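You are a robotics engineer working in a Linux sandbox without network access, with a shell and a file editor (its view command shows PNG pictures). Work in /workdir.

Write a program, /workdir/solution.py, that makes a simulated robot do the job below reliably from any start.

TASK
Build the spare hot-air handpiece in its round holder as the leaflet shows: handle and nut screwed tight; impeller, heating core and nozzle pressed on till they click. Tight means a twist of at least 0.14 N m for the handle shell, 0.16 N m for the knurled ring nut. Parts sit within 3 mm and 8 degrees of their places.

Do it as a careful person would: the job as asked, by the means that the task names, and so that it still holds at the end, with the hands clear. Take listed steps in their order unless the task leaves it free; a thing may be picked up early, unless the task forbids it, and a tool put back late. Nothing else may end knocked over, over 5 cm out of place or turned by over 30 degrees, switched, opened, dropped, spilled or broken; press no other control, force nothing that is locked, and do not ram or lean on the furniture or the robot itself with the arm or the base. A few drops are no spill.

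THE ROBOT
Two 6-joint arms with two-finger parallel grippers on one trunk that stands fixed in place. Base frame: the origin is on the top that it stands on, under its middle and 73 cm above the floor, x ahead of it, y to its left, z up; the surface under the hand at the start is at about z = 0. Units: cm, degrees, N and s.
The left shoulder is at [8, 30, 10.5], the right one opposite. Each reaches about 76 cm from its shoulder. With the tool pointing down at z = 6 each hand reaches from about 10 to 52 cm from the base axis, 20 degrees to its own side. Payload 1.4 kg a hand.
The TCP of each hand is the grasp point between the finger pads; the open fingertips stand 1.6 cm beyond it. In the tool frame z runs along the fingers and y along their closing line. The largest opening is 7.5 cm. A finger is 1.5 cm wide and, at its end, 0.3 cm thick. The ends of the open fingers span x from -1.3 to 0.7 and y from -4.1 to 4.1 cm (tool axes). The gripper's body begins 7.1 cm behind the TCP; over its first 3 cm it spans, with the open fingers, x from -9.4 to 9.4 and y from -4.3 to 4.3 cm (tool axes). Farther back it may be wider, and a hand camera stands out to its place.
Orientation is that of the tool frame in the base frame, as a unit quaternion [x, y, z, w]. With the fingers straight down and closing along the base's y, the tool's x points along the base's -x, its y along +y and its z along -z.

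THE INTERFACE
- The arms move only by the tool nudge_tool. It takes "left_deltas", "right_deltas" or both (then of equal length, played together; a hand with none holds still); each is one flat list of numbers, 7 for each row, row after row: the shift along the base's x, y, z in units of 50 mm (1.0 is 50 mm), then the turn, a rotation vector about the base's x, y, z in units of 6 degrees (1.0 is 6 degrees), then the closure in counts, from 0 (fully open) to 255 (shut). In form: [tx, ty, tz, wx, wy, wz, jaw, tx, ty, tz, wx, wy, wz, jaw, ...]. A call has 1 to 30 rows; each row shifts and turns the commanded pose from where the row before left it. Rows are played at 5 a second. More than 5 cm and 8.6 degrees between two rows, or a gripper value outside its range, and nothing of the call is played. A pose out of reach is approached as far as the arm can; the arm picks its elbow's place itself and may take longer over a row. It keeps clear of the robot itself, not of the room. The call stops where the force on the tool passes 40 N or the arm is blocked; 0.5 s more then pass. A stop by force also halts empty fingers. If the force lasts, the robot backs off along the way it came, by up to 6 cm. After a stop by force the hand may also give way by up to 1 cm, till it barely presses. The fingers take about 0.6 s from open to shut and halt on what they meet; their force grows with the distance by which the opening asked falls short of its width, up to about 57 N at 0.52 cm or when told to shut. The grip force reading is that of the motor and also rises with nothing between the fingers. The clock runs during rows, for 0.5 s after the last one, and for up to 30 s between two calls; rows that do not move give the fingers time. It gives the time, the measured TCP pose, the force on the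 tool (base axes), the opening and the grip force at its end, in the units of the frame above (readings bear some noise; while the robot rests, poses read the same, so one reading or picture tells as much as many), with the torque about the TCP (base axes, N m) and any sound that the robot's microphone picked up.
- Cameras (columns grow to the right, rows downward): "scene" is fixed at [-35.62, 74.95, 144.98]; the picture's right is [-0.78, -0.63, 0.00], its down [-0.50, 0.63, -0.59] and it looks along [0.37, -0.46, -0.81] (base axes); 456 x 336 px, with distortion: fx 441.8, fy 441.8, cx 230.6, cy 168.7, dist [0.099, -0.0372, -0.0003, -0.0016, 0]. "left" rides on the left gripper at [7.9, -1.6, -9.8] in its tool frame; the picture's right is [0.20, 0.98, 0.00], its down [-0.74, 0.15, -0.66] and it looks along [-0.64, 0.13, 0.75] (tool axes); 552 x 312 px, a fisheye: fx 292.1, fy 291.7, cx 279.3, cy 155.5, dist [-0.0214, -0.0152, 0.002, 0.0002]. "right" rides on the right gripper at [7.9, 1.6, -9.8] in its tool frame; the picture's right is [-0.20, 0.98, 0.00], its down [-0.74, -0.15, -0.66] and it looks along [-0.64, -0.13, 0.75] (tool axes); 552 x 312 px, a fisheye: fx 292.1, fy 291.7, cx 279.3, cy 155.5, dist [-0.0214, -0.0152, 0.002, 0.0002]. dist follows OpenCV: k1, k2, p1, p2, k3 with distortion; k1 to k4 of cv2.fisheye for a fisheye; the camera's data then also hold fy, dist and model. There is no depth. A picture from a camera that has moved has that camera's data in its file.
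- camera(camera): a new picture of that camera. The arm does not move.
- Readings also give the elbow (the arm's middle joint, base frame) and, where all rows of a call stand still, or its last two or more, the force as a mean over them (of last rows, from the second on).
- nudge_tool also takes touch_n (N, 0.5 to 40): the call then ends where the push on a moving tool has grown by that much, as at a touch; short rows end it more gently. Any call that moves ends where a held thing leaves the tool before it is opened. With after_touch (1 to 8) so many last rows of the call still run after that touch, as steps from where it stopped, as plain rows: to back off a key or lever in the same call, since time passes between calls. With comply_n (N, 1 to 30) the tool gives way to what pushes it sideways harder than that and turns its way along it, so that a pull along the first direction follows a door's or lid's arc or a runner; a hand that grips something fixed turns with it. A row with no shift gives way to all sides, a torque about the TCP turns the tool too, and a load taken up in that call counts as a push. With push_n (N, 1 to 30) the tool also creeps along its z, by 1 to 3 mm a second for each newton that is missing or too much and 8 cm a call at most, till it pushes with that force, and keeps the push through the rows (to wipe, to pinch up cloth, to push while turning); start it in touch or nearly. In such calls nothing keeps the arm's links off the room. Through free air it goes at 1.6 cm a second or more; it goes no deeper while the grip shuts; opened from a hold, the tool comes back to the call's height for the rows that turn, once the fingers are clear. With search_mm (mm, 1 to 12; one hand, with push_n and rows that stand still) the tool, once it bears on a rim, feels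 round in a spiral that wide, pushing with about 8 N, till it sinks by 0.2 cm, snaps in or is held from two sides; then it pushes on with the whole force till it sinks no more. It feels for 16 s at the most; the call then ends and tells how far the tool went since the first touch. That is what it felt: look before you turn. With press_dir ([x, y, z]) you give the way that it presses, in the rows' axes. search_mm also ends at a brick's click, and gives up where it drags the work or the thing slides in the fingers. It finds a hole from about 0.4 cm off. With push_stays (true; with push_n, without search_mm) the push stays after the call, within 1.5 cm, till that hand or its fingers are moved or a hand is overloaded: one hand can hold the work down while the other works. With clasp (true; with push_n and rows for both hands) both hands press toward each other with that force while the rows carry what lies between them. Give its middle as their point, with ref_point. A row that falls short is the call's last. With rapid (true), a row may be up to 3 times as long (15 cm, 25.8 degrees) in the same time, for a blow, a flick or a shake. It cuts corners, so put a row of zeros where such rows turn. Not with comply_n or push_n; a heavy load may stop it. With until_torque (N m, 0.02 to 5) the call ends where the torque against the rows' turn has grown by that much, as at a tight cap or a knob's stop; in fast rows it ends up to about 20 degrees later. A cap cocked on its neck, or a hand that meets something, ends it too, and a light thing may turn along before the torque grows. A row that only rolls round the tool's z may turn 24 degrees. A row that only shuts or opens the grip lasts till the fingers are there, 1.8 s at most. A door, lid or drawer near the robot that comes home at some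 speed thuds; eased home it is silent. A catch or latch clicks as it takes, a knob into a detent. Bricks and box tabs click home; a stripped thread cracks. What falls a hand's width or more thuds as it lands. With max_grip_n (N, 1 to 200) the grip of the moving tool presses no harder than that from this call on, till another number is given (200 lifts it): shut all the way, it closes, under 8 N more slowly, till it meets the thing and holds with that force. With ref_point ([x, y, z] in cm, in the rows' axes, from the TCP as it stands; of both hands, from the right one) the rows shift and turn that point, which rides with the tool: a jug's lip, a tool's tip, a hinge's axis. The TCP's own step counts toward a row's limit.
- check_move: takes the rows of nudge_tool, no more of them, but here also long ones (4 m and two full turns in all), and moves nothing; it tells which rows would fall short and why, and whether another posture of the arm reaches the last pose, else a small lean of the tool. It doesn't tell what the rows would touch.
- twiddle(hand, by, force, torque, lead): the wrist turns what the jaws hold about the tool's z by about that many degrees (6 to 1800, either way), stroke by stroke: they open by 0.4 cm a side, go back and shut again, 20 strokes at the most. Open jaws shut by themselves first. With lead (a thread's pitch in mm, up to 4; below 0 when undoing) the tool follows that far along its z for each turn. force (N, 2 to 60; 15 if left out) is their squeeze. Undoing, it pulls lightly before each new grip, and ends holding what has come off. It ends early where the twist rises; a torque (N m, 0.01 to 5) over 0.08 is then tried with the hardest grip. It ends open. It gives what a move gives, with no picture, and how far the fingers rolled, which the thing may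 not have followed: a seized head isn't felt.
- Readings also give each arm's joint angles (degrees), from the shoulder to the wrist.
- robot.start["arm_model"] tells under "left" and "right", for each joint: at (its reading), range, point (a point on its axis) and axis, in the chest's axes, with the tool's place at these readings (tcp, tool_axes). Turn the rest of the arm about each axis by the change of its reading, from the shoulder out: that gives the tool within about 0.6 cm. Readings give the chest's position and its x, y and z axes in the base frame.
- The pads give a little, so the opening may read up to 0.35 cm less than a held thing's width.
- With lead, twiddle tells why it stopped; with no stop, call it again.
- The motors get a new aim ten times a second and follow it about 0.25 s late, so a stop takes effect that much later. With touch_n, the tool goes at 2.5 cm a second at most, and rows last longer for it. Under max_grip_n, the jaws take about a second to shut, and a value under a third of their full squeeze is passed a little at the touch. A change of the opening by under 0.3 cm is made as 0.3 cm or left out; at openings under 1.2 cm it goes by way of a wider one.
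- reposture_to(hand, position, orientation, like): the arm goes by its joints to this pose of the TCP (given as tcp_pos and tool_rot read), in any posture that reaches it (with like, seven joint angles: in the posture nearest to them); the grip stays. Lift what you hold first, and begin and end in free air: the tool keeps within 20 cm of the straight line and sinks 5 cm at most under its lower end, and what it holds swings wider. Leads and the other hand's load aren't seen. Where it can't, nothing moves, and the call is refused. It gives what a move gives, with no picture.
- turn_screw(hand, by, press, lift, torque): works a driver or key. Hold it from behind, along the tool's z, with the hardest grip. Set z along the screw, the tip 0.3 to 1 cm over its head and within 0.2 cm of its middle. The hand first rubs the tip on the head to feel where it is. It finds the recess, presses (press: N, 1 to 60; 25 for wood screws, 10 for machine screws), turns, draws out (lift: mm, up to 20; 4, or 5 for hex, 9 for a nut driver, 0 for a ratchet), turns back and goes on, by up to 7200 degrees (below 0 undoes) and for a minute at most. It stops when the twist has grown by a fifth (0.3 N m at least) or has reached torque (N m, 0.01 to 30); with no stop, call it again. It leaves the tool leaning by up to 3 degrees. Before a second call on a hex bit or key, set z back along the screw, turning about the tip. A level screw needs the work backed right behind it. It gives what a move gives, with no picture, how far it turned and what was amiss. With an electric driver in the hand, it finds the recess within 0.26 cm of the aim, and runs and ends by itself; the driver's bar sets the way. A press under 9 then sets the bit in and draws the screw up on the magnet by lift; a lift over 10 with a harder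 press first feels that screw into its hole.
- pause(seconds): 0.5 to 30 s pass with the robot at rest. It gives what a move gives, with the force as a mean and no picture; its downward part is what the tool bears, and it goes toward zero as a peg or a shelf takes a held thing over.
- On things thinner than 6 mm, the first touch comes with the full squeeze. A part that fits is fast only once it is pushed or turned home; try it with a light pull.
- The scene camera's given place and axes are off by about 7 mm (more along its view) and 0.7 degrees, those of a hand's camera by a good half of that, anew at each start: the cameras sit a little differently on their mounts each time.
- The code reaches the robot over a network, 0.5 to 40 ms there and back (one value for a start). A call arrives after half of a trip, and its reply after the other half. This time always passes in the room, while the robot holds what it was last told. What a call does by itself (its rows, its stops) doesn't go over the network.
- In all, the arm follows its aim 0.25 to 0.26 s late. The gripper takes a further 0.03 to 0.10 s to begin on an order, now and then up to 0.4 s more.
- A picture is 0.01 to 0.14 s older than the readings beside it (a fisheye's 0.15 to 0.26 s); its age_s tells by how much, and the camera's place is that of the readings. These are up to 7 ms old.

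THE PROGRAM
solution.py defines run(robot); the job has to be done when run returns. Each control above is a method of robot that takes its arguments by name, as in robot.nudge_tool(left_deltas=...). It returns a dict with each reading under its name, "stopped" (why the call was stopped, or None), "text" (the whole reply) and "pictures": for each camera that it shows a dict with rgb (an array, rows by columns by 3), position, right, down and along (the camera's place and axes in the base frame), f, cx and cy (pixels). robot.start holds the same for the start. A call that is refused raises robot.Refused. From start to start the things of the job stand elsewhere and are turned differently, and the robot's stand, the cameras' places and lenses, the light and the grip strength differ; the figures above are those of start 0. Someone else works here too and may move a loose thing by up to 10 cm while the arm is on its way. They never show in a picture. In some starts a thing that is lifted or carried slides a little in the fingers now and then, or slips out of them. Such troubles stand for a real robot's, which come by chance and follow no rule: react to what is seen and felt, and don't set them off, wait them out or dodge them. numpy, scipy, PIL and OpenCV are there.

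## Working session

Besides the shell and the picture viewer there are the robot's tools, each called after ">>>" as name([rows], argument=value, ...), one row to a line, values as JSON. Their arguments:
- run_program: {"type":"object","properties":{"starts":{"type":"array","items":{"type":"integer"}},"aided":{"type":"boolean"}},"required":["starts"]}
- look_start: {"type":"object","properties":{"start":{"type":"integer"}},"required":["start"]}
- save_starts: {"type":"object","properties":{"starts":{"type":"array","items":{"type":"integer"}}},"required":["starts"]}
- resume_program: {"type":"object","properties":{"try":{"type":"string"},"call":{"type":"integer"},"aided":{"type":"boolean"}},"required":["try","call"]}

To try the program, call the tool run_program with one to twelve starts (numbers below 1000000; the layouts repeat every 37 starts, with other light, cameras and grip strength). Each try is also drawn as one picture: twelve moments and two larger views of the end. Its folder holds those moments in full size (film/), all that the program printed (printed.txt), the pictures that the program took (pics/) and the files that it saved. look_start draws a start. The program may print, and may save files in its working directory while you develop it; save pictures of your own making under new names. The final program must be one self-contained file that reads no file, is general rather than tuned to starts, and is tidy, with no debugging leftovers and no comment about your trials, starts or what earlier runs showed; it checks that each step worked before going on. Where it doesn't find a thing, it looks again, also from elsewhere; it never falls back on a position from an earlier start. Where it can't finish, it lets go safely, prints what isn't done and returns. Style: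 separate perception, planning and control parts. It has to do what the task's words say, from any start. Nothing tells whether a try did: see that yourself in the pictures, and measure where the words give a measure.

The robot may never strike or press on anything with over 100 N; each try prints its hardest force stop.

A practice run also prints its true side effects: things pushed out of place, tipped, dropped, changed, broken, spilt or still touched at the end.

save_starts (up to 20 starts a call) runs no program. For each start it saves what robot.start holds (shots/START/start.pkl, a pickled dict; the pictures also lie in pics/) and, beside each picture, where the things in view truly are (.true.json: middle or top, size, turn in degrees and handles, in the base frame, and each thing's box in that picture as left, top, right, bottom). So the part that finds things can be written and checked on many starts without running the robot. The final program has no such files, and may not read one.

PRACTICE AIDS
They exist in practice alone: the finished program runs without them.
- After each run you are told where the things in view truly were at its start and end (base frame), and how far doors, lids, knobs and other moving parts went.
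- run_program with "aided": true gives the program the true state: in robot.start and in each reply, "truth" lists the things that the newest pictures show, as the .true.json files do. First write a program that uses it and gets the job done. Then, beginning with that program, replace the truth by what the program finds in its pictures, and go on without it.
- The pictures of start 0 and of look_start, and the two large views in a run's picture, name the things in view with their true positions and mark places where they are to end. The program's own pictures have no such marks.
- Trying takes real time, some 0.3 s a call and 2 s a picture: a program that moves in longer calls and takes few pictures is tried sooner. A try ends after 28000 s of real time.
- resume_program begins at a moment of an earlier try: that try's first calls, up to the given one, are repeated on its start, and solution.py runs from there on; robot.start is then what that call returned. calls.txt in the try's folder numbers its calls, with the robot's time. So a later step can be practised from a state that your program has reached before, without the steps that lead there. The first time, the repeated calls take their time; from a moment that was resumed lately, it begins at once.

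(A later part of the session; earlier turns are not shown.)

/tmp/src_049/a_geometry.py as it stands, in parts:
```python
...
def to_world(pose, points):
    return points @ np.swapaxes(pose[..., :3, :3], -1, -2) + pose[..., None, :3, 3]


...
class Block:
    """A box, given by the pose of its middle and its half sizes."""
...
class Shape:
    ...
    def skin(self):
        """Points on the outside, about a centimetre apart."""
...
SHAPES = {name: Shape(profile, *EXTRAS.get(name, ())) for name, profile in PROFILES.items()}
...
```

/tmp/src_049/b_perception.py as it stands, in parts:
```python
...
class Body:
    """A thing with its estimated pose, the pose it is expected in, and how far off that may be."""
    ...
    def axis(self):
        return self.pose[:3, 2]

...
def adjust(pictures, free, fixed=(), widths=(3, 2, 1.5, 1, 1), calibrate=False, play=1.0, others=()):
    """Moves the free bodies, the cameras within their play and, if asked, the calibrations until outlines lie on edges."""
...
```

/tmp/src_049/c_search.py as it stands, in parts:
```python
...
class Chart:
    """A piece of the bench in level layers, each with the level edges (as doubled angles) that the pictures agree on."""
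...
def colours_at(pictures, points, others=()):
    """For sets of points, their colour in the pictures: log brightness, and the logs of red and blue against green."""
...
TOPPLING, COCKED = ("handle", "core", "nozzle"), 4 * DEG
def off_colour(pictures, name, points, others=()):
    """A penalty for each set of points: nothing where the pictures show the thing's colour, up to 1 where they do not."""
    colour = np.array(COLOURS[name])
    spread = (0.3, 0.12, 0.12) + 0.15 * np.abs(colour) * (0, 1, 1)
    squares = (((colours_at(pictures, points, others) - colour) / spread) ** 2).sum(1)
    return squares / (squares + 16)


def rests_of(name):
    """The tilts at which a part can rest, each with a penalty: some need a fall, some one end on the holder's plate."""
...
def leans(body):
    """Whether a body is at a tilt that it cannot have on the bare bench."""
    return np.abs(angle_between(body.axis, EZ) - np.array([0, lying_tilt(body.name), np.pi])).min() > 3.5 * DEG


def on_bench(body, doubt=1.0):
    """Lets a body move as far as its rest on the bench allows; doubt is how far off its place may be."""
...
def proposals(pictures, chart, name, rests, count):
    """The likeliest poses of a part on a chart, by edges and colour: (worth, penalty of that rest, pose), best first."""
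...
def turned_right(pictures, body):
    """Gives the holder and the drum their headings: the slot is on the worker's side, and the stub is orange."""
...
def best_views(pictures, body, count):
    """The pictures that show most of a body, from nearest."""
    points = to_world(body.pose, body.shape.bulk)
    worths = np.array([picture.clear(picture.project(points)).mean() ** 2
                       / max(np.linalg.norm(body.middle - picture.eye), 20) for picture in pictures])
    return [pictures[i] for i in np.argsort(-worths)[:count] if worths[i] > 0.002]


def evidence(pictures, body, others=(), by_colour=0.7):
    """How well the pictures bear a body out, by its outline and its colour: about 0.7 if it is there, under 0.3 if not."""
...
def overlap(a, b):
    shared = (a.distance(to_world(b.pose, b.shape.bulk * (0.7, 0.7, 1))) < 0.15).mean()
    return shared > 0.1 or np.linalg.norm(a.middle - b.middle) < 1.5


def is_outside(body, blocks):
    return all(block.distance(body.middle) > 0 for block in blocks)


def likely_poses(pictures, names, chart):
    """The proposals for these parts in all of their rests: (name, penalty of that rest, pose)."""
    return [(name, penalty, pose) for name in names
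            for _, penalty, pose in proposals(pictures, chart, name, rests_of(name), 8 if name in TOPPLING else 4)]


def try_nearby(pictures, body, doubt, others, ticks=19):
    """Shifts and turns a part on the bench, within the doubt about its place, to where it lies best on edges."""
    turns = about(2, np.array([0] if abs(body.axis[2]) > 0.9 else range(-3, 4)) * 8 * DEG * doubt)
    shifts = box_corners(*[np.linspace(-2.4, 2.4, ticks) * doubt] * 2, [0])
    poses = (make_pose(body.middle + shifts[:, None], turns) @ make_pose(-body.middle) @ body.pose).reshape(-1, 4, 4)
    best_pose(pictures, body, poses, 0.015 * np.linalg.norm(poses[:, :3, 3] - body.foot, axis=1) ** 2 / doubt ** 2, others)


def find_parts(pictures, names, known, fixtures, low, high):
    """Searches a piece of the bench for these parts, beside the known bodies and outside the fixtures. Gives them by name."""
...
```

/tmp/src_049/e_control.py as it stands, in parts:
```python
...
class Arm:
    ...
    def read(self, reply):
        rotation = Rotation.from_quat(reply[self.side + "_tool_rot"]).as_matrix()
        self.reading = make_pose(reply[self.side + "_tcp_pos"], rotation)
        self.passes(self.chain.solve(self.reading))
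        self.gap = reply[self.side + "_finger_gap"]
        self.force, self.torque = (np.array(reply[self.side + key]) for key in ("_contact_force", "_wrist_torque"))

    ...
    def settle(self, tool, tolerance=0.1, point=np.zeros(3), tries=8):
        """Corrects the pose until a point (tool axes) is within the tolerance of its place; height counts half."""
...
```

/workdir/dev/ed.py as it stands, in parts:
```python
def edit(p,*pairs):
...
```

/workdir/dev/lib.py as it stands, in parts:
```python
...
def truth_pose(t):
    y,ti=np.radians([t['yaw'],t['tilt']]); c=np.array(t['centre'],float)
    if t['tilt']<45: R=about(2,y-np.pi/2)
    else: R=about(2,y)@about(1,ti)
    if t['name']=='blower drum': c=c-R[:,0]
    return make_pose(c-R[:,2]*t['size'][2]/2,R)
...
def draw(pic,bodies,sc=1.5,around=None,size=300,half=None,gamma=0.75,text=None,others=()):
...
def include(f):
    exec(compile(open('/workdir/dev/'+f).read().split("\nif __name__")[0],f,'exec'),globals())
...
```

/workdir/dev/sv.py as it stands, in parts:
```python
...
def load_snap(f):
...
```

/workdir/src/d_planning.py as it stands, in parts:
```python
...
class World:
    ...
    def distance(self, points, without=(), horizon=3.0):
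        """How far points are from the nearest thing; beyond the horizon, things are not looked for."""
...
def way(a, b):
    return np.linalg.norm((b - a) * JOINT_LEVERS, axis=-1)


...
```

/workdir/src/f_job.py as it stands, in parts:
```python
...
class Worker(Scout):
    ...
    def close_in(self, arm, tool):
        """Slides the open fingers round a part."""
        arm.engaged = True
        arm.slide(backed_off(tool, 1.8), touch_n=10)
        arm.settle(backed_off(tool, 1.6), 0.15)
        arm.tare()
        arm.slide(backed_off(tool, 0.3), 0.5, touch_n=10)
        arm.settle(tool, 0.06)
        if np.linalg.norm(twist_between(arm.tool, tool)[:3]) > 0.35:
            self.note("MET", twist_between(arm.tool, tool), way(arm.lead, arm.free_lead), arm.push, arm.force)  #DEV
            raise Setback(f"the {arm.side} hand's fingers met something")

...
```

```bash
cd /workdir; export OMP_NUM_THREADS=1 OPENBLAS_NUM_THREADS=1; cat > /tmp/t6.py <<'E'
exec(open('/workdir/dev/lib.py').read()); include('sv.py')
for f in sys.argv[2:]:
    name=sys.argv[1]
    st,cal,pics,W=load_snap(f); low,high=st['box']; T=truth_pose(st['truth'][name]); tm=np.array(st['truth'][name]['centre'])
    adjust(pics, [], W.bodies, (3, 2, 1.5), play=1.5)
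    chart=Chart(pics,low,high); print(f[-20:],tm)
    pr=proposals(pics,chart,name,rests_of(name),400)
    ims=[]
    for i,(w,pen,pose) in enumerate(pr):
        b=on_bench(Body(name,pose)); d=np.linalg.norm(b.middle-tm)
        if i<6 or d<1.6:
            views=best_views(pics,b,6)
            if abs(b.axis[2])<0.9: try_nearby(views,b,0.25,W.bodies,9)
            adjust(views,[b],widths=(3,2,1.5,1),play=0,others=W.bodies)
            print(i,'w %.2f pen %.2f d %.1f'%(w,pen,d),b.middle,b.axis,'ev %.2f'%evidence(views,b,W.bodies),'col %.2f'%off_colour(views,name,to_world(b.pose,b.shape.bulk)[None])[0],colours_at(views,to_world(b.pose,b.shape.bulk)[None])[0],'known' if any(overlap(o,b) for o in W.bodies) else '')
            if d<1.6 and not ims: ims=[draw(p,[b],around=b.middle,half=5,size=250) for p in views]
    if ims: cv2.imwrite('/tmp/a_%s.png'%f[-15:-11],np.hstack(ims))
E
python /tmp/t6.py motor runs/051_start226/s0147_search.pkl runs/051_start226/s0218_search.pkl runs/051_start226/s0225_search.pkl; python - <<'E'
import cv2,numpy as np,glob
ims=[cv2.imread(f) for f in sorted(glob.glob('/tmp/a_0*.png'))]; w=max(i.shape[1] for i in ims)
cv2.imwrite('/tmp/a.png',np.vstack([np.pad(i,((0,0),(0,w-i.shape[1]),(0,0))) for i in ims]))
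E
```

```text
226/s0147_search.pkl [24.6 45.7  1.2]
0 w 0.19 pen 0.00 d 21.1 [40.8 59.3  2.6] [-0. -0.  1.] ev 0.29 col 0.16 [ 4.5  -0.1  -0.12] 
1 w 0.11 pen 0.12 d 10.7 [32.25 37.83  1.19] [1.   0.01 0.  ] ev 0.15 col 0.11 [ 4.93  0.01 -0.01] known
2 w 0.08 pen 0.12 d 10.0 [30.98 37.83  1.18] [ 1.    0.01 -0.  ] ev 0.17 col 0.11 [ 4.97  0.02 -0.01] known
3 w 0.08 pen 0.00 d 25.0 [41.08 64.57  2.6 ] [0. 0. 1.] ev 0.05 col 0.02 [ 4.62  0.13 -0.23] known
4 w 0.07 pen 0.00 d 12.6 [16.51 55.36  2.6 ] [ 0. -0.  1.] ev 0.11 col 0.05 [ 4.53  0.17 -0.23] 
5 w 0.06 pen 0.00 d 9.4 [16.35 49.89  2.6 ] [-0. -0.  1.] ev 0.15 col 0.12 [ 4.63  0.24 -0.31] 
8 w 0.03 pen 0.12 d 0.4 [24.15 45.66  1.2 ] [-0.7  -0.72  0.  ] ev 0.51 col 0.08 [ 4.41  0.07 -0.12] 
226/s0218_search.pkl [24.6 45.7  1.2]
0 w 0.25 pen 0.12 d 17.6 [24.44 28.25  1.16] [-0.68 -0.73  0.01] ev 0.20 col 0.06 [ 4.86 -0.01 -0.15] known
1 w 0.16 pen 0.00 d 39.9 [53.58 18.25  2.6 ] [ 0. -0.  1.] ev 0.25 col 0.09 [ 4.43  0.17 -0.23] 
2 w 0.15 pen 0.00 d 24.2 [48.59 42.74  2.6 ] [ 0. -0.  1.] ev 0.15 col 0.01 [ 4.69  0.14 -0.16] 
3 w 0.13 pen 0.12 d 50.0 [23.08 -4.39  1.19] [-0.14 -0.99 -0.  ] ev 0.11 col 0.12 [ 4.99  0.02 -0.01] 
4 w 0.13 pen 0.12 d 27.5 [52.21 43.92  1.19] [0.97 0.23 0.  ] ev 0.21 col 0.02 [ 4.66  0.09 -0.08] 
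5 w 0.13 pen 0.12 d 0.4 [24.16 45.67  1.19] [-0.7  -0.71  0.  ] ev 0.44 col 0.05 [ 4.6   0.04 -0.09] 
226/s0225_search.pkl [24.6 45.7  1.2]
0 w 0.17 pen 0.12 d 17.2 [24.23 28.5   1.17] [-0.71 -0.7   0.  ] ev 0.11 col 0.06 [ 4.8  -0.03 -0.15] known
1 w 0.13 pen 0.12 d 16.2 [36.66 35.24  1.19] [ 0.01 -1.   -0.  ] ev 0.14 col 0.09 [ 4.63  0.01 -0.02] known
2 w 0.12 pen 0.12 d 25.8 [27.78 19.92  2.6 ] [ 0.  0. -1.] ev 0.02 col 0.34 [ 3.93  0.01 -0.25] known
3 w 0.10 pen 0.00 d 12.7 [28.23 33.6   2.6 ] [-0. -0.  1.] ev 0.15 col 0.02 [ 4.63  0.07 -0.16] known
4 w 0.10 pen 0.12 d 0.7 [24.97 46.52  1.19] [-0.68 -0.73 -0.  ] ev 0.29 col 0.12 [ 4.38  0.   -0.14] 
5 w 0.09 pen 0.00 d 1.4 [24.62 46.    2.6 ] [ 0. -0.  1.] ev 0.20 col 0.04 [ 4.74  0.02 -0.1 ] 
```

View /tmp/a.png

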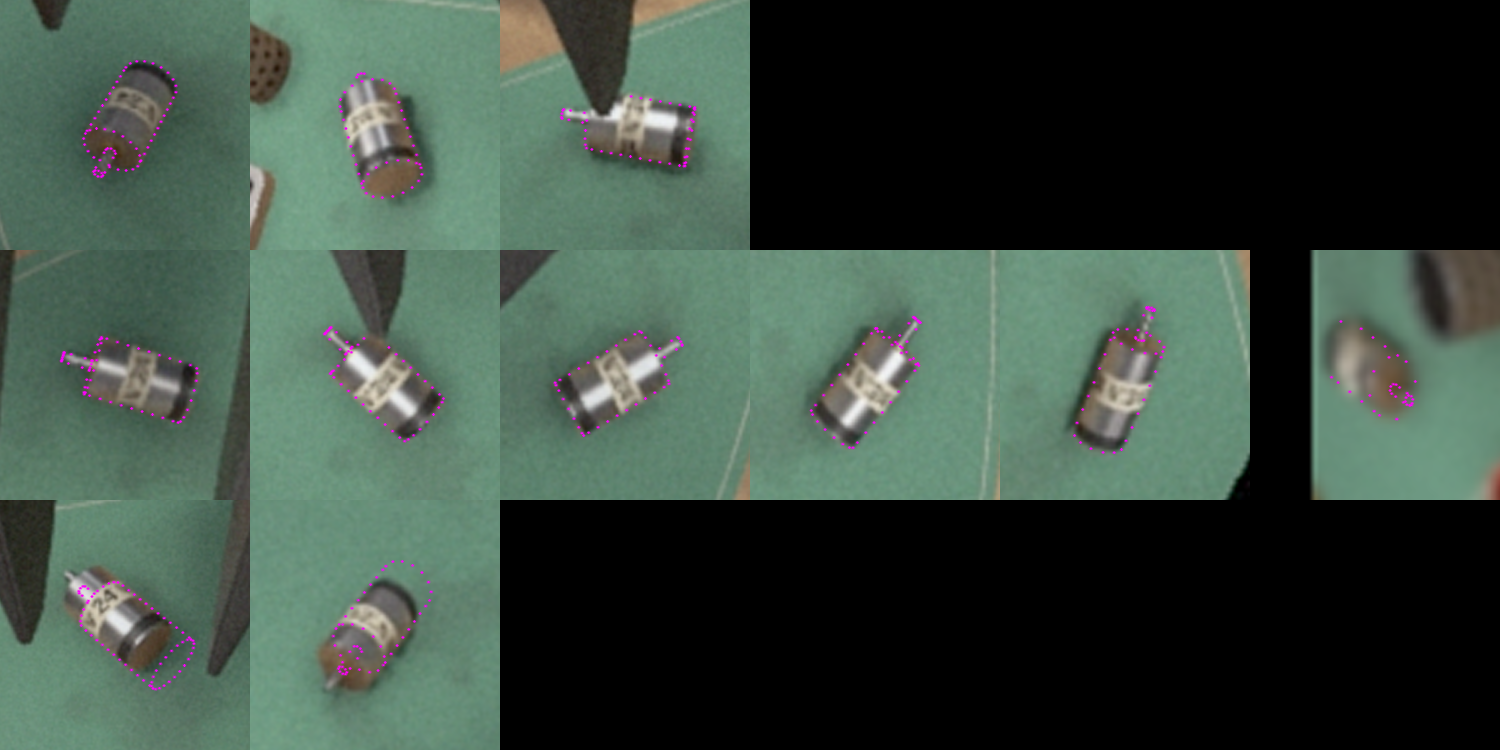

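```bash
cd /workdir; export OMP_NUM_THREADS=1 OPENBLAS_NUM_THREADS=1; cat > /tmp/t7.py <<'E'
exec(open('/workdir/dev/lib.py').read()); include('sv.py')
import time
fs=sorted(glob.glob('/workdir/runs/05[01]*/s*_search.pkl'))[int(sys.argv[1])::2]
rng=np.random.default_rng(int(sys.argv[1]))
for f in fs:
    st,cal,pics,W=load_snap(f); low,high=st['box']
    if len(pics)>5: continue
    adjust(pics, [], W.bodies, (3, 2, 1.5), play=1.5)
    chart=Chart(pics,low,high); miss=list(st['missing'])
    fix=[Block(p,h) for p,h in st['fix']]
    out=[]; t0=time.time()
    for name in miss+list(rng.choice([n for n in SHAPES if n not in miss and n!='holder'],3,replace=False)):
        tm=np.array(st['truth'][name]['centre']) if name in miss else np.full(3,999.)
        R=[]
        for i,(w,pen,pose) in enumerate(proposals(pics,chart,name,rests_of(name),20)):
            b=on_bench(turned_right(pics,Body(name,pose))); views=best_views(pics,b,6)
            if abs(b.axis[2])<0.9: try_nearby(views,b,0.25,W.bodies,9)
            adjust(views,[b],widths=(3,2,1.5,1),play=0,others=W.bodies)
            ev=np.nan_to_num(evidence(views,b,W.bodies))-pen
            borne = not leans(b) or W.built['holder'].distance(to_world(b.pose,b.shape.skin())).min()<0.5
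            if borne and not any(overlap(o,b) for o in W.bodies) and is_outside(b,fix): R.append((ev,i,np.linalg.norm(b.middle-tm)<3))
        tr=max([r for r in R if r[2]],default=(0,-1)); fa=max([r for r in R if not r[2]],default=(0,-1)); f4=max([r for r in R if not r[2] and r[1]<4],default=(0,-1))
        out.append('%s%s F %.2f@%d (%.2f)'%(name,' T %.2f@%d'%tr[:2] if name in miss else '',fa[0],fa[1],f4[0]))
    print(f[18:33],'%.0fs'%(time.time()-t0),' | '.join(out),flush=True)
E
(timeout 560 python /tmp/t7.py 0 > /tmp/o0 2>&1 &  timeout 560 python /tmp/t7.py 1 > /tmp/o1 2>&1; wait); cat /tmp/o0 /tmp/o1
```

```text
start140/s0655_ 5s insulator T 0.55@0 F 0.19@14 (0.00) | core F 0.35@13 (0.15) | trim F 0.03@0 (0.03) | barrel F 0.22@0 (0.22)
start59/s0221_s 5s impeller T 0.86@0 F 0.08@10 (0.00) | nozzle F 0.03@18 (0.00) | guard F 0.18@4 (0.12) | drum F -0.24@17 (0.00)
start66/s0084_s 6s drum T 0.69@0 F 0.13@3 (0.13) | mica F 0.04@9 (-0.02) | core F 0.31@3 (0.31) | nut F 0.21@2 (0.21)
start66/s0701_s 5s insulator T 0.50@0 F 0.24@1 (0.24) | mica F 0.21@0 (0.21) | nozzle F 0.16@0 (0.16) | core F 0.17@1 (0.17)
start67/s0657_s 4s insulator T 0.80@0 F 0.10@13 (0.04) | barrel F 0.13@16 (0.00) | mica F 0.11@11 (0.00) | impeller F 0.00@5 (0.00)
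start96/s0327_s 6s handle T 0.57@0 F 0.18@10 (0.00) | insulator F 0.12@9 (0.06) | core F 0.16@14 (0.05) | drum F 0.17@1 (0.17)
start224/s0084_ 5s drum T 0.55@0 F 0.08@1 (0.08) | impeller F 0.00@-1 (0.00) | insulator F 0.08@3 (0.08) | damper F -0.08@4 (0.00)
start226/s0147_ 6s motor T 0.39@8 F 0.29@0 (0.29) | handle F 0.05@19 (0.00) | trim F -0.10@9 (0.00) | drum F -0.10@7 (0.00)
start226/s0225_ 6s motor T 0.20@5 F 0.13@14 (0.00) | drum F -0.04@17 (0.00) | nozzle F 0.07@6 (0.00) | sleeve F -0.19@18 (0.00)
start227/s0100_ 5s drum T 0.46@0 F 0.10@11 (0.00) | barrel F 0.15@0 (0.15) | core F 0.23@4 (0.20) | mica F 0.16@2 (0.16)
start227/s0799_ 5s nut T 0.66@0 F 0.20@4 (0.00) | mica F 0.03@9 (0.00) | handle F 0.08@14 (0.00) | sleeve F -0.13@0 (-0.13)
start228/s0906_ 6s guard T 0.74@0 F 0.18@8 (0.09) | insulator F 0.08@10 (-0.22) | handle F 0.00@-1 (0.00) | mica F 0.03@3 (0.03)
start230/s0404_ 5s sleeve T 0.62@0 F -0.05@4 (-0.08) | insulator F 0.10@1 (0.10) | nozzle F 0.08@4 (0.06) | barrel F 0.13@16 (0.12)
start140/s0885_ 5s guard T 0.63@0 F 0.18@12 (0.00) | trim F 0.09@6 (-0.04) | sleeve F -0.12@3 (-0.12) | barrel F 0.19@0 (0.19)
start59/s0465_s 5s sleeve T 0.77@0 F -0.12@3 (-0.12) | insulator F 0.16@15 (-0.27) | nozzle F 0.33@4 (0.00) | motor F 0.13@4 (0.09)
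start66/s0629_s 5s barrel T 0.82@0 F 0.24@3 (0.24) | sleeve F -0.12@8 (-0.12) | insulator F 0.25@1 (0.25) | impeller F 0.19@1 (0.19)
start66/s0947_s 7s nozzle T 0.59@0 F -0.06@18 (0.00) | core F 0.21@4 (0.00) | guard F 0.05@5 (0.00) | handle F -0.11@2 (-0.11)
start70/s0704_s 5s insulator T 0.73@0 F 0.09@3 (0.09) | barrel F 0.19@0 (0.19) | nut F 0.00@14 (0.00) | guard F 0.16@5 (0.05)
start222/s0943_ 4s nozzle T 0.68@0 F 0.09@12 (0.00) | sleeve F 0.00@0 (0.00) | insulator F 0.29@1 (0.29) | impeller F -0.05@7 (0.00)
start226/s0126_ 5s motor T 0.54@0 F 0.33@1 (0.33) | trim F -0.07@12 (0.00) | nozzle F 0.05@10 (0.00) | damper F -0.05@4 (0.00)
start226/s1014_ 7s nozzle T 0.53@0 F 0.02@17 (0.00) | damper F -0.04@0 (-0.04) | handle F 0.09@2 (0.09) | insulator F 0.26@1 (0.26)
start227/s0125_ 6s drum T 0.46@0 F 0.03@1 (0.03) | insulator F 0.15@6 (0.10) | nozzle F 0.55@2 (0.55) | motor F 0.24@1 (0.24)
start228/s0141_ 5s motor T 0.51@3 F 0.20@14 (0.00) | trim F 0.23@9 (0.00) | damper F -0.13@15 (0.00) | nozzle F 0.00@-1 (0.00)
start229/s0098_ 8s drum T 0.51@0 F -0.03@4 (0.00) | damper F 0.00@19 (-0.12) | handle F 0.02@0 (0.02) | barrel F 0.16@17 (0.05)
start231/s0139_ 7s motor T 0.44@8 F 0.14@14 (0.12) | impeller F 0.21@3 (0.21) | barrel F 0.23@8 (0.17) | handle F 0.08@7 (0.00)
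```

```bash
cd /workdir; export OMP_NUM_THREADS=1 OPENBLAS_NUM_THREADS=1; cat > /tmp/e3.py <<'E'
exec(open('dev/ed.py').read())
edit('c_search.py',(('def likely_poses(','def try_nearby('),'''def likely_poses(pictures, names, chart):
    """The proposals for these parts in all of their rests, more for each if they are few: (name, penalty, pose)."""
    counts = {name: max(8 if name in TOPPLING else 4, 20 // len(names)) for name in names}
    return [(name, penalty + 0.007 * max(rank - 8, 0), pose) for name, count in counts.items()
            for rank, (_, penalty, pose) in enumerate(proposals(pictures, chart, name, rests_of(name), count))]


'''))
edit('f_job.py',('''        arm.settle(tool, 0.06)
        if np''','''        if not arm.settle(tool, 0.06) and way(arm.lead, arm.free_lead) < 1:  # it is only the joints that stick and slip
            arm.settle(tool, 0.15)
        if np'''))
E
python /tmp/e3.py; grep -h "survey" runs/05[01]*/log.txt | grep -o "missing .*" | sort | uniq -c; grep -A8 "^133 t" runs/051_start231/log.txt | cut -c1-170 | head -5; python - <<'E'
exec(open('/workdir/dev/lib.py').read()); include('sv.py')
st,cal,pics,W=load_snap('/workdir/runs/051_start227/s0125_search.pkl'); low,high=st['box']
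adjust(pics, [], W.bodies, (3, 2, 1.5), play=1.5)
F=find_parts(pics,['nozzle'],W.bodies,[Block(p,h) for p,h in st['fix']],low,high)
for b in F.values(): print(b.middle,b.axis); cv2.imwrite('/tmp/a.png',np.hstack([draw(p,[b],around=b.middle,half=7,size=300) for p in pics]))
E
```

```text
     20 missing [] furniture 8
133 t=251 w=619 SETBACK the left hand's fingers met something @ ['put_on', 'take', 'close_in']
139 t=263 w=626 search 3 [28. -3.] [62. 31.] ['motor']
210 t=367 w=695 search 34 [-11. -42.] [66. 55.] ['motor']
210 t=367 w=745 found motor z 0.01 tilt 0.0/0 err [-7.7  7.8  0.1] [45.23 13.58  2.61]
210 t=367 w=749 PLAN motor cost 4.5 left early 0.3 skew 0 from [45. 14.  3.] tool [ 0.17  0.05 -0.98] -> [ 0.13 -0.12 -0.98] to [32.  5.  1.]
[45.11 14.32  1.17] [-0.89 -0.12 -0.44]
```

View /tmp/a.png

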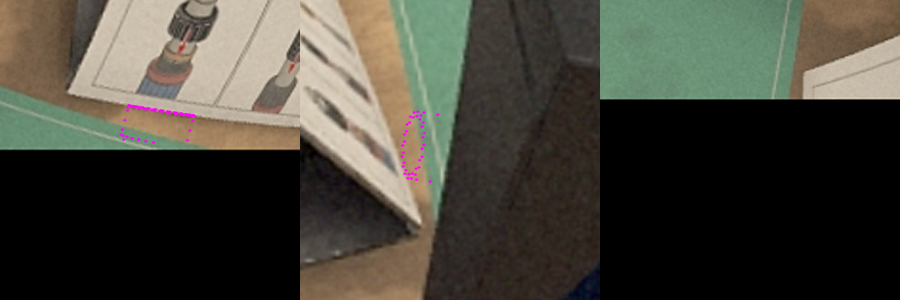

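```bash
cd /workdir && wc -l src/*.py && cat src/c_search.py
```

```text
   449 src/a_geometry.py
   454 src/b_perception.py
   397 src/c_search.py
   685 src/d_planning.py
   201 src/e_control.py
   640 src/f_job.py
  2826 total


# ======================================================================================================================
# Perception: the search for the holder, the parts and the furniture
# ======================================================================================================================

def features_of(picture):
    """Distinctive spots, spread over the whole picture: their pixels and their descriptions."""
    grey = cv2.cvtColor((255 * (picture.rgb / 255) ** 0.6).astype(np.uint8), cv2.COLOR_RGB2GRAY)
    spots, codes = cv2.SIFT_create(contrastThreshold=0.003, edgeThreshold=7).detectAndCompute(grey, None)
    pixels, strength = np.array([spot.pt for spot in spots]), np.array([spot.response * spot.size for spot in spots])
    cell = (pixels // 40) @ (1, 100)
    keep = (((cell[:, None] == cell) & (strength[:, None] < strength)).sum(1) < 10) & (picture.clear(pixels) > 0.9)
    return pixels[keep], np.sqrt(codes[keep] / codes[keep].sum(1, keepdims=True))


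def crossings(eyes, rays):
    """For pairs of rays: where they come nearest, their miss there as an angle, and how well they fix that point."""
    normal, base = np.cross(rays[..., 0, :], rays[..., 1, :]), eyes[..., 1, :] - eyes[..., 0, :]
    sine = np.linalg.norm(normal, axis=-1) + 1e-6
    depths = (np.cross(base[..., None, :], rays[..., ::-1, :]) * normal[..., None, :]).sum(-1) / sine[..., None] ** 2
    miss = (base * normal).sum(-1) / sine / np.maximum(depths.mean(-1), 10)
    return (eyes + depths[..., None] * rays).mean(-2), miss, sine * ((depths > 12) & (depths < 65)).all(-1)


def tie_rays(pictures):
    """Spots that two pictures share: the numbers of both pictures, and both rays in the cameras' axes."""
    features, numbers, rays = [features_of(picture) for picture in pictures], [], []
    for pair in itertools.combinations(range(len(pictures)), 2):
        likeness = features[pair[0]][1] @ features[pair[1]][1].T
        best, (second, first) = likeness.argmax(1), np.partition(likeness, -2, axis=1)[:, -2:].T
        sure = np.flatnonzero((likeness.argmax(0)[best] == np.arange(len(best))) & (1 - first < 0.55 * (1 - second)))
        rays.append(np.stack([pictures[n].rays(features[n][0][spots]) @ pictures[n].pose[:3, :3]
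                              for n, spots in zip(pair, (sure, best[sure]))], 1))
        numbers += [pair] * len(sure)
    return np.array(numbers), np.vstack(rays)


def calibrate_roughly(pictures):
    """A first calibration of both arms: rays to the same spot have to meet, and most of the low spots lie on the bench."""
    calibrations = list(dict.fromkeys(picture.calibration for picture in pictures))
    for calibration in calibrations:
        find_camera_seat([picture for picture in pictures if picture.calibration is calibration])
    numbers, rays = tie_rays(pictures)
    usual, spread = np.tile(Calibration.USUAL[:11], 2), np.tile(Calibration.SPREAD[:11], 2)

    def meet(deviations, chosen=slice(None)):
        for calibration, values in zip(calibrations, np.split(usual + deviations * spread, 2)):
            calibration.values[:11] = values
        for picture in pictures:
            picture.refresh()
        cameras = np.array([picture.pose for picture in pictures])[numbers[chosen]]
        return crossings(cameras[..., :3, 3], (cameras[..., :3, :3] @ rays[chosen, ..., None])[..., 0])

    def residuals(deviations, chosen, on_bench, width):
        points, miss, _ = meet(deviations, chosen)
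        return np.r_[np.arctan(miss / width), on_bench * np.arctan(points[:, 2] / (40 * width)), 2 * deviations]

    deviations = np.zeros(len(usual))
    for width in np.array([5, 2, 1, 0.5, 0.3]) * DEG:
        points, miss, sine = meet(deviations)
        chosen = (np.abs(miss) < 3 * width) & (sine > 0.2) & (points[:, 2] > -1 - 200 * width)
        on_bench = sine * (np.abs(points[:, 2]) < 0.4 + 70 * width) * (width < 1.5 * DEG)
        deviations = least_squares(residuals, deviations, max_nfev=6, args=(chosen, on_bench[chosen], width)).x
    meet(deviations)


class Chart:
    """A piece of the bench in level layers, each with the level edges (as doubled angles) that the pictures agree on."""

    CELL, LAYER, LAYERS = 0.2, 0.4, 34

    def __init__(self, pictures, low, high):
        self.low, size = np.array(low, float), np.ceil(np.subtract(high, low) / self.CELL).astype(int)
        self.layers = [np.zeros((size[1], size[0], 3), np.float32) for _ in range(self.LAYERS)]
        for picture in pictures:
            height, below = picture.eye[2], picture.eye[:2]
            flat, pitch = self.laid_flat(picture)
            for layer, level in zip(self.layers, np.arange(0, height - 8, self.LAYER)):
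                stretch = height / (height - level) / pitch
                offset = (self.low - below) * stretch + (len(flat) - 1) / 2
                layer += cv2.warpAffine(flat, np.c_[np.eye(2) * stretch * self.CELL, offset], tuple(size),
                                        flags=cv2.INTER_LINEAR | cv2.WARP_INVERSE_MAP)
        for n, layer in enumerate(self.layers):
            self.layers[n] = [layer[..., i] / (layer[..., 2] + 0.25) for i in (0, 1)]

    @staticmethod
    def laid_flat(picture, reach=1.5, count=75, zoom=8):
        """The picture's edges as if it showed the bench alone, times a weight, and that weight; and the size of a pixel."""
        height = picture.eye[2]
        ticks = (np.arange(count) - (count - 1) / 2) * 2 * reach / count
        offsets = np.dstack(np.meshgrid(ticks, ticks) + (-np.ones((count, count)),))
        pixels = cv2.resize(picture.project(picture.eye + offsets * height), None, fx=zoom, fy=zoom)
        nearness = cv2.resize(np.minimum(30 / height / np.linalg.norm(offsets, axis=2), 1.2) ** 3, None, fx=zoom, fy=zoom)
        weight = (picture.clear(pixels) * nearness)[..., None].astype(np.float32)
        return np.dstack([edge_field(picture.colours(pixels), 1.0) * weight, weight]), 2 * reach * height / count / zoom

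    def response(self, points, tangents):
        """For each place on the chart, how well edges through these points lie on its edges when they are moved there."""
        total = np.zeros_like(self.layers[0][0])
        rows, columns = total.shape
        cells = np.round(points / (self.CELL, self.CELL, self.LAYER)).astype(int)
        for (dx, dy, level), angle in zip(cells, -double_angle(unit(tangents[:, :2])).astype(np.float32) / len(points)):
            target = total[max(-dy, 0):max(rows - dy, 0), max(-dx, 0):max(columns - dx, 0)]
            target = target[:rows - abs(dy), :columns - abs(dx)]
            for layer, share in zip(self.layers[min(max(level, 0), self.LAYERS - 1)], angle):
                target += layer[max(dy, 0):, max(dx, 0):][:target.shape[0], :target.shape[1]] * share
        return total

    def peaks(self, poses, points, tangents, count):
        """The best places for edges (in a thing's own frame) in any of these poses: the responses and the moved poses."""
        best, which = np.zeros_like(self.layers[0][0]), np.zeros(self.layers[0][0].shape, int)
        for n, pose in enumerate(poses):
            response = self.response(to_world(pose, points), tangents @ pose[:3, :3].T)
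            which[response > best], best = n, np.maximum(best, response)
        rows, columns = np.nonzero((best >= cv2.dilate(best, np.ones((9, 9)))) & (best > 0.03))
        order = np.argsort(-best[rows, columns])[:count]
        rows, columns = rows[order], columns[order]
        places = np.c_[np.c_[columns, rows] * self.CELL + self.low, 0 * rows]
        return best[rows, columns], make_pose(places) @ poses[which[rows, columns]]


@functools.lru_cache(None)
def template_of(name, tilt):
    """A part at rest in all headings that differ, and points and tangents on the level edges that show from above."""
    shape, pose = SHAPES[name], resting(name, tilt)
    eyes = to_local(pose, 30 * EZ + 12 * heading(np.arange(5) * 0.4 * np.pi))
    points, tangents = (np.vstack(column) for column in zip(*[shape.outline(eye, 0.3) for eye in eyes]))
    level = np.flatnonzero(np.abs(tangents @ pose[2, :3]) < 0.5)
    level = level[(np.arange(90 if name == "holder" else 48) * 0.618034 % 1 * len(level)).astype(int)]
    if np.sin(tilt) > 0.1:
        headings = range(0, 360, 10 if shape.height < 9 else 6)
    else:
        headings = range(0, 90, 5) if name == "holder" else [0]
    return make_pose(rotation=about(2, np.array(headings) * DEG)) @ pose, points[level], tangents[level]


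def colours_at(pictures, points, others=()):
    """For sets of points, their colour in the pictures: log brightness, and the logs of red and blue against green."""
    total, weights = 0, 1e-6
    for picture in pictures:
        pixels = picture.project(points)
        weight = picture.clear(pixels) * np.linalg.norm(points - picture.eye, axis=2).clip(25) ** -3 * 3e4
        for other in others:
            hidden = other.shape.hides(to_local(other.pose, picture.eye), to_local(other.pose, points.reshape(-1, 3)))
            weight = weight * np.where(hidden, 0.01, 1).reshape(weight.shape)
        total = total + (np.log(picture.colours(pixels) + 8) * weight[..., None]).sum(1)
        weights = weights + weight.sum(1, keepdims=True)
    return total / weights @ np.array([[1 / 3, 1, 0], [1 / 3, -1, -1], [1 / 3, 0, 1]])


COLOURS = {"holder": (5.0, 0.03, -0.02), "drum": (3.5, 0.1, -0.1), "motor": (4.75, 0.11, -0.16), "damper": (4.5, 0.23, -1.15),
           "impeller": (5.0, 0.04, -0.08), "handle": (3.85, 0.05, -0.05), "sleeve": (4.0, -0.37, 0.39),
           "trim": (4.25, 0.88, -0.21), "core": (5.15, 0.06, -0.12), "mica": (4.05, 0.29, -0.51),
           "barrel": (4.35, 0.15, -0.25), "insulator": (4.5, 0.32, -0.49), "nut": (3.85, 0.07, -0.11),
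           "guard": (4.4, 0.11, -0.17), "nozzle": (4.2, 0.27, -0.73)}
STUB_HUE, STUB_HIDDEN = (0.63, -0.67), 0.3
TOPPLING, COCKED = ("handle", "core", "nozzle"), 4 * DEG


def off_colour(pictures, name, points, others=()):
    """A penalty for each set of points: nothing where the pictures show the thing's colour, up to 1 where they do not."""
    colour = np.array(COLOURS[name])
    spread = (0.3, 0.12, 0.12) + 0.15 * np.abs(colour) * (0, 1, 1)
    squares = (((colours_at(pictures, points, others) - colour) / spread) ** 2).sum(1)
    return squares / (squares + 16)


def rests_of(name):
    """The tilts at which a part can rest, each with a penalty: some need a fall, some one end on the holder's plate."""
    if name == "holder":
        return [(0, 0)]
    rests = [(0, 0), (lying_tilt(name), 0 if name in TOPPLING else 0.12)]
    if name in TOPPLING:
        rests += [(lying_tilt(name) + sign * PLATE_TOP / (0.75 * SHAPES[name].height), 0.06) for sign in (1, -1)]
    return rests + [(np.pi, 0.12)] * (name in ("drum", "motor", "impeller", "barrel", "nut"))


def leans(body):
    """Whether a body is at a tilt that it cannot have on the bare bench."""
    return np.abs(angle_between(body.axis, EZ) - np.array([0, lying_tilt(body.name), np.pi])).min() > 3.5 * DEG


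def on_bench(body, doubt=1.0):
    """Lets a body move as far as its rest on the bench allows; doubt is how far off its place may be."""
    spin, body.doubt = 5 * DEG if body.shape.block is not None else 1e-3, doubt
    if leans(body):
        return body.expect([doubt, doubt, 0.04], np.array([4, 4, 10]) * DEG, spin, pivot=lowest_point(body.name, body.pose))
    if abs(body.axis[2]) > 0.9:
        return body.expect([doubt, doubt, 0.015], 0.1 * DEG, spin)
    return body.expect([doubt, doubt, 0.03], np.array([0.5, 0.5, 10]) * DEG, spin, pivot=body.middle)


def proposals(pictures, chart, name, rests, count):
    """The likeliest poses of a part on a chart, by edges and colour: (worth, penalty of that rest, pose), best first."""
    found = []
    for tilt, penalty in rests:
        responses, poses = chart.peaks(*template_of(name, tilt), 60 if tilt == 0 else 150)
        if len(poses):
            worths = responses - penalty - off_colour(pictures, name, to_world(poses, SHAPES[name].bulk[::2]))
            found += [(worth, penalty, pose) for worth, pose in zip(worths, poses)]
    return sorted(found, key=lambda proposal: -proposal[0])[:count]


def turned_right(pictures, body):
    """Gives the holder and the drum their headings: the slot is on the worker's side, and the stub is orange."""
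    if body.name == "holder":
        body.pose = min(body.pose @ SPINS[::6], key=lambda pose: pose[0, 0])
    elif body.name == "drum":
        poses = body.pose @ make_pose(rotation=about(2, np.arange(0, 360, 4) * DEG))
        doubts = stub_doubts(pictures, body, poses)
        body.pose = poses[sum(np.roll(doubts, k) / (2 + abs(k)) for k in range(-4, 5)).argmin()]
    return body


def stub_doubts(pictures, drum, poses):
    """For poses of the drum that differ in their spin: how far the hue at the stub's place is from the stub's."""
    points = to_world(poses, box_corners(np.linspace(3, 4.1, 5), (-0.2, 0.2), STUB_HEIGHT + np.array([-0.2, 0.2])))
    middles, hidden = points.mean(1), True
    for picture in pictures:
        hidden &= (drum.shape.hides(to_local(drum.pose, picture.eye), to_local(drum.pose, middles))
                   | (picture.clear(picture.project(middles)) < 0.5))
    off_hue = np.linalg.norm(colours_at(pictures, points, [drum])[:, 1:] - STUB_HUE, axis=1)
    return np.where(hidden, STUB_HIDDEN, np.minimum(off_hue, 0.5)) + (middles[:, 2] < 0.3)


def find_stub(pictures, drum, others):
    """Spins the drum, by a little, to where its stub lies on edges and has its hue."""
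    spins = np.arange(-20, 20.1, 0.7) * DEG
    poses = drum.pose @ make_pose(rotation=about(2, spins))
    worths = -stub_doubts(pictures, drum, poses) - 0.3 * np.abs(spins)
    for outline in outlines_of(pictures, [drum], others):
        if outline.beyond(drum.shape.radius + 0.1).count:
            worths += outline.fit(poses) / max(outline.count, 10) / len(pictures)
    drum.pose = poses[worths.argmax()]


def best_views(pictures, body, count):
    """The pictures that show most of a body, from nearest."""
    points = to_world(body.pose, body.shape.bulk)
    worths = np.array([picture.clear(picture.project(points)).mean() ** 2
                       / max(np.linalg.norm(body.middle - picture.eye), 20) for picture in pictures])
    return [pictures[i] for i in np.argsort(-worths)[:count] if worths[i] > 0.002]


def evidence(pictures, body, others=(), by_colour=0.7):
    """How well the pictures bear a body out, by its outline and its colour: about 0.7 if it is there, under 0.3 if not."""
    outlines = outlines_of(pictures, [body], others)
    shares = [outline.count / outline.possible for outline in outlines]
    if sum(shares) < 0.3:
        return np.nan
    others = [other for other in others if other is not body]
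    colour = off_colour(pictures, body.name, to_world(body.pose, body.shape.bulk)[None], others)[0]
    return np.average([outline.support() for outline in outlines], weights=shares) - by_colour * colour


def overlap(a, b):
    shared = (a.distance(to_world(b.pose, b.shape.bulk * (0.7, 0.7, 1))) < 0.15).mean()
    return shared > 0.1 or np.linalg.norm(a.middle - b.middle) < 1.5


def is_outside(body, blocks):
    return all(block.distance(body.middle) > 0 for block in blocks)


def likely_poses(pictures, names, chart):
    """The proposals for these parts in all of their rests, more for each if they are few: (name, penalty, pose)."""
    counts = {name: max(8 if name in TOPPLING else 4, 20 // len(names)) for name in names}
    return [(name, penalty + 0.007 * max(rank - 8, 0), pose) for name, count in counts.items()
            for rank, (_, penalty, pose) in enumerate(proposals(pictures, chart, name, rests_of(name), count))]


def try_nearby(pictures, body, doubt, others, ticks=19):
    """Shifts and turns a part on the bench, within the doubt about its place, to where it lies best on edges."""
    turns = about(2, np.array([0] if abs(body.axis[2]) > 0.9 else range(-3, 4)) * 8 * DEG * doubt)
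    shifts = box_corners(*[np.linspace(-2.4, 2.4, ticks) * doubt] * 2, [0])
    poses = (make_pose(body.middle + shifts[:, None], turns) @ make_pose(-body.middle) @ body.pose).reshape(-1, 4, 4)
    best_pose(pictures, body, poses, 0.015 * np.linalg.norm(poses[:, :3, 3] - body.foot, axis=1) ** 2 / doubt ** 2, others)


def find_parts(pictures, names, known, fixtures, low, high):
    """Searches a piece of the bench for these parts, beside the known bodies and outside the fixtures. Gives them by name."""
    candidates = []
    for name, penalty, pose in likely_poses(pictures, names, Chart(pictures, low, high)):
        body = on_bench(turned_right(pictures, Body(name, pose)))
        views = best_views(pictures, body, 6)
        if abs(body.axis[2]) < 0.9:
            try_nearby(views, body, 0.25, known, 9)
        adjust(views, [body], widths=(3, 2, 1.5, 1), play=0, others=known)
        candidates.append((np.nan_to_num(evidence(views, body, known)) - penalty, body))
    found = {}
    for worth, body in sorted(candidates, key=lambda candidate: (candidate[1].name != "holder", -candidate[0])):
        others, skin = [*known, *found.values()], to_world(body.pose, body.shape.skin())
        borne = not leans(body) or any(other.name == "holder" and other.distance(skin).min() < 0.5 for other in others)
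        free = not any(overlap(other, body) for other in others) and is_outside(body, fixtures)
        if worth > 0.3 and borne and free and body.name not in found:
            found[body.name] = on_bench(body, 0.2)
    return found


def find_all(pictures, found):
    """Searches the bench for whatever is not among the found parts, and refines the calibration on them all."""
    for _ in range(2):
        names = [name for name in SHAPES if name not in found]
        if names:
            found = found | find_parts(pictures, names, list(found.values()), ROBOT_BLOCKS, *BENCH)
            adjust(pictures, list(found.values()), widths=(2, 1.5, 1, 1), calibrate=True, play=1.5)
    return found


def follow_part(pictures, expected, others):
    """Finds a loose part near where it is expected. Gives the part as it is found, and the evidence for it."""
    body = on_bench(Body(expected.name, expected.pose), expected.doubt)
    try_nearby(pictures, body, expected.doubt, others)
    adjust(pictures, [body], widths=(2, 1.5, 1, 1), play=1.5, others=others)
    return on_bench(body, 0.25), evidence(pictures, body, others, 0.35)


def find_on_stack(pictures, part, stack, heights, tilts):
    """Fits the stack, and on it a part at one of these heights, upright or cocked by one of the tilts. Gives its evidence."""
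    holder, *rest = stack
    for picture in pictures:
        register(picture, stack, [part])
    rises = heights - part.foot[2]
    cocks = np.vstack([np.zeros((1, 3))] + [tilt * heading(np.arange(12) * 30 * DEG) for tilt in tilts])
    poses = make_pose(part.foot + rises[:, None, None] * part.axis, turn(cocks) @ part.pose[:3, :3])
    penalty = 0.04 * np.minimum(np.abs(rises), 1)[:, None] + 0.06 * cocks.any(1)
    best_pose(pictures, part, poses.reshape(-1, 4, 4), penalty.ravel(), rest)
    doubt = 1 if angle_between(part.axis, EZ) < COCKED else 3
    part.expect([0.04 * doubt, 0.04 * doubt, 0.3], doubt * DEG, 3 * DEG if part.name == "drum" else 1e-3, parent=part.parent)
    adjust(pictures, rest + [part], [holder], (2, 1.5, 1), play=2)
    return evidence(pictures, part, rest, 0.25)


def find_lean(pictures, stack, others=()):
    """Tells whether the pictures show the stack leaning in its holder. If they do, its parts are given that lean."""
    holder, *parts = stack
    if not parts:
        return False
    ticks = np.arange(-15, 15.1, 0.6) * DEG
    tilts, pivot = box_corners(ticks, ticks, [0]), parts[0].at(0.9)
    angles = np.linalg.norm(tilts, axis=1)
    moves = make_pose(pivot + parts[0].shape.radius * angles[:, None] * EZ, turn(tilts)) @ make_pose(-pivot)
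    fits, count = np.zeros(len(tilts)), 60
    for picture in pictures:
        outlines = outlines_of([picture], parts, [holder, *others])
        fit = sum((outline.fit(moves @ outline.body.pose) for outline in outlines), np.zeros(len(tilts)))
        fits += cv2.dilate(fit.reshape(len(ticks), -1), np.ones((3, 3))).ravel()
        count += sum(outline.count for outline in outlines)
    if fits.max() - fits[angles < COCKED].max() < 0.13 * count:
        return False
    for part in parts:
        part.pose = moves[fits.argmax()] @ part.pose
    parts[0].expect(0.1, DEG, 2 * DEG, parent=holder)
    return True


def calibrate_on_landmarks(pictures, low, high):
    """Refines a rough calibration on the upright parts that are plainest to see."""
    chart, landmarks = Chart(pictures, low, high), []
    for name in SHAPES:
        landmarks += [on_bench(turned_right(pictures, Body(name, pose)))
                      for worth, _, pose in proposals(pictures, chart, name, [(0, 0)], 1) if worth > 0.3]
    adjust(pictures, landmarks, widths=(5, 4, 3, 2, 1.5, 1), calibrate=True, play=1.5)
    return landmarks


def find_leaflets(pictures, holder):
    """The leaflets on their stands behind the holder and to its sides: where a sheet's width of paper begins."""
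    xs, ys = holder.foot[0] + np.arange(0, 32, 0.5), holder.foot[1] + np.arange(-85, 60, 0.5)
    colours = colours_at(pictures, box_corners(xs, ys, [0])[:, None]).reshape(len(xs), len(ys), 3)
    white = colours_at(pictures, to_world(holder.pose, box_corners((-2.5, 0, 2.5), (-4.3, 4.3), [PLATE_TOP]))[None])[0]
    bright = colours[..., 0] > white[0] - 0.3
    paper = np.clip(1.3 - np.linalg.norm((colours - white)[..., 1:], axis=2) / 0.25, 0, 1) * bright
    ticks, headings, responses = np.arange(-25, 25.1, 0.5), np.arange(-18, 18.1, 1.5) * DEG, []
    for rotation in about(2, headings):
        depth, side, _ = (box_corners(ticks, ticks, [0]) @ rotation).T.reshape(3, len(ticks), -1)
        sheet = (depth > 0) & (depth < 2) & (np.abs(side) < LEAFLET_HALF[1])
        round_it = (depth > -1.5) & (depth < 2) & (np.abs(side) < LEAFLET_HALF[1] + 3) & ~sheet
        responses.append(cv2.filter2D(paper, -1, sheet / sheet.sum() - round_it / round_it.sum()))
    best, leaflets = np.max(responses, 0), []
    while best.max() > 0.4:
        i, j = np.unravel_index(best.argmax(), best.shape)
        rotation = about(2, headings[np.array(responses)[:, i, j].argmax()]) @ about(1, LEAFLET_LEAN)
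        middle = make_pose((xs[i], ys[j], 0), rotation) @ make_pose(LEAFLET_HALF * (1, 0, 1))
        leaflets.append(Block(middle, LEAFLET_HALF + (0.5, 1.2, 0.5)))
        best[:, np.abs(ys - ys[j]) < 38] = 0
    return leaflets


def find_trays(chart):
    """The scrap tray, if it is on the chart: the one thing of the neighbour's that stands among the parts."""
    corners = box_corners((-1, 1), (-1, 1), [2])[[0, 1, 3, 2]] * TRAY_HALF
    sides, share = np.roll(corners, -1, 0) - corners, np.linspace(0.15, 0.85, 12)[:, None, None]
    headings = make_pose(rotation=about(2, np.arange(0, 180, 5) * DEG))
    responses, poses = chart.peaks(headings, np.vstack(corners + share * sides), np.tile(sides, (len(share), 1)), 1)
    return [Block(shifted(pose, TRAY_HALF * EZ), TRAY_HALF + 0.2) for pose in poses[responses > 0.4]]
```

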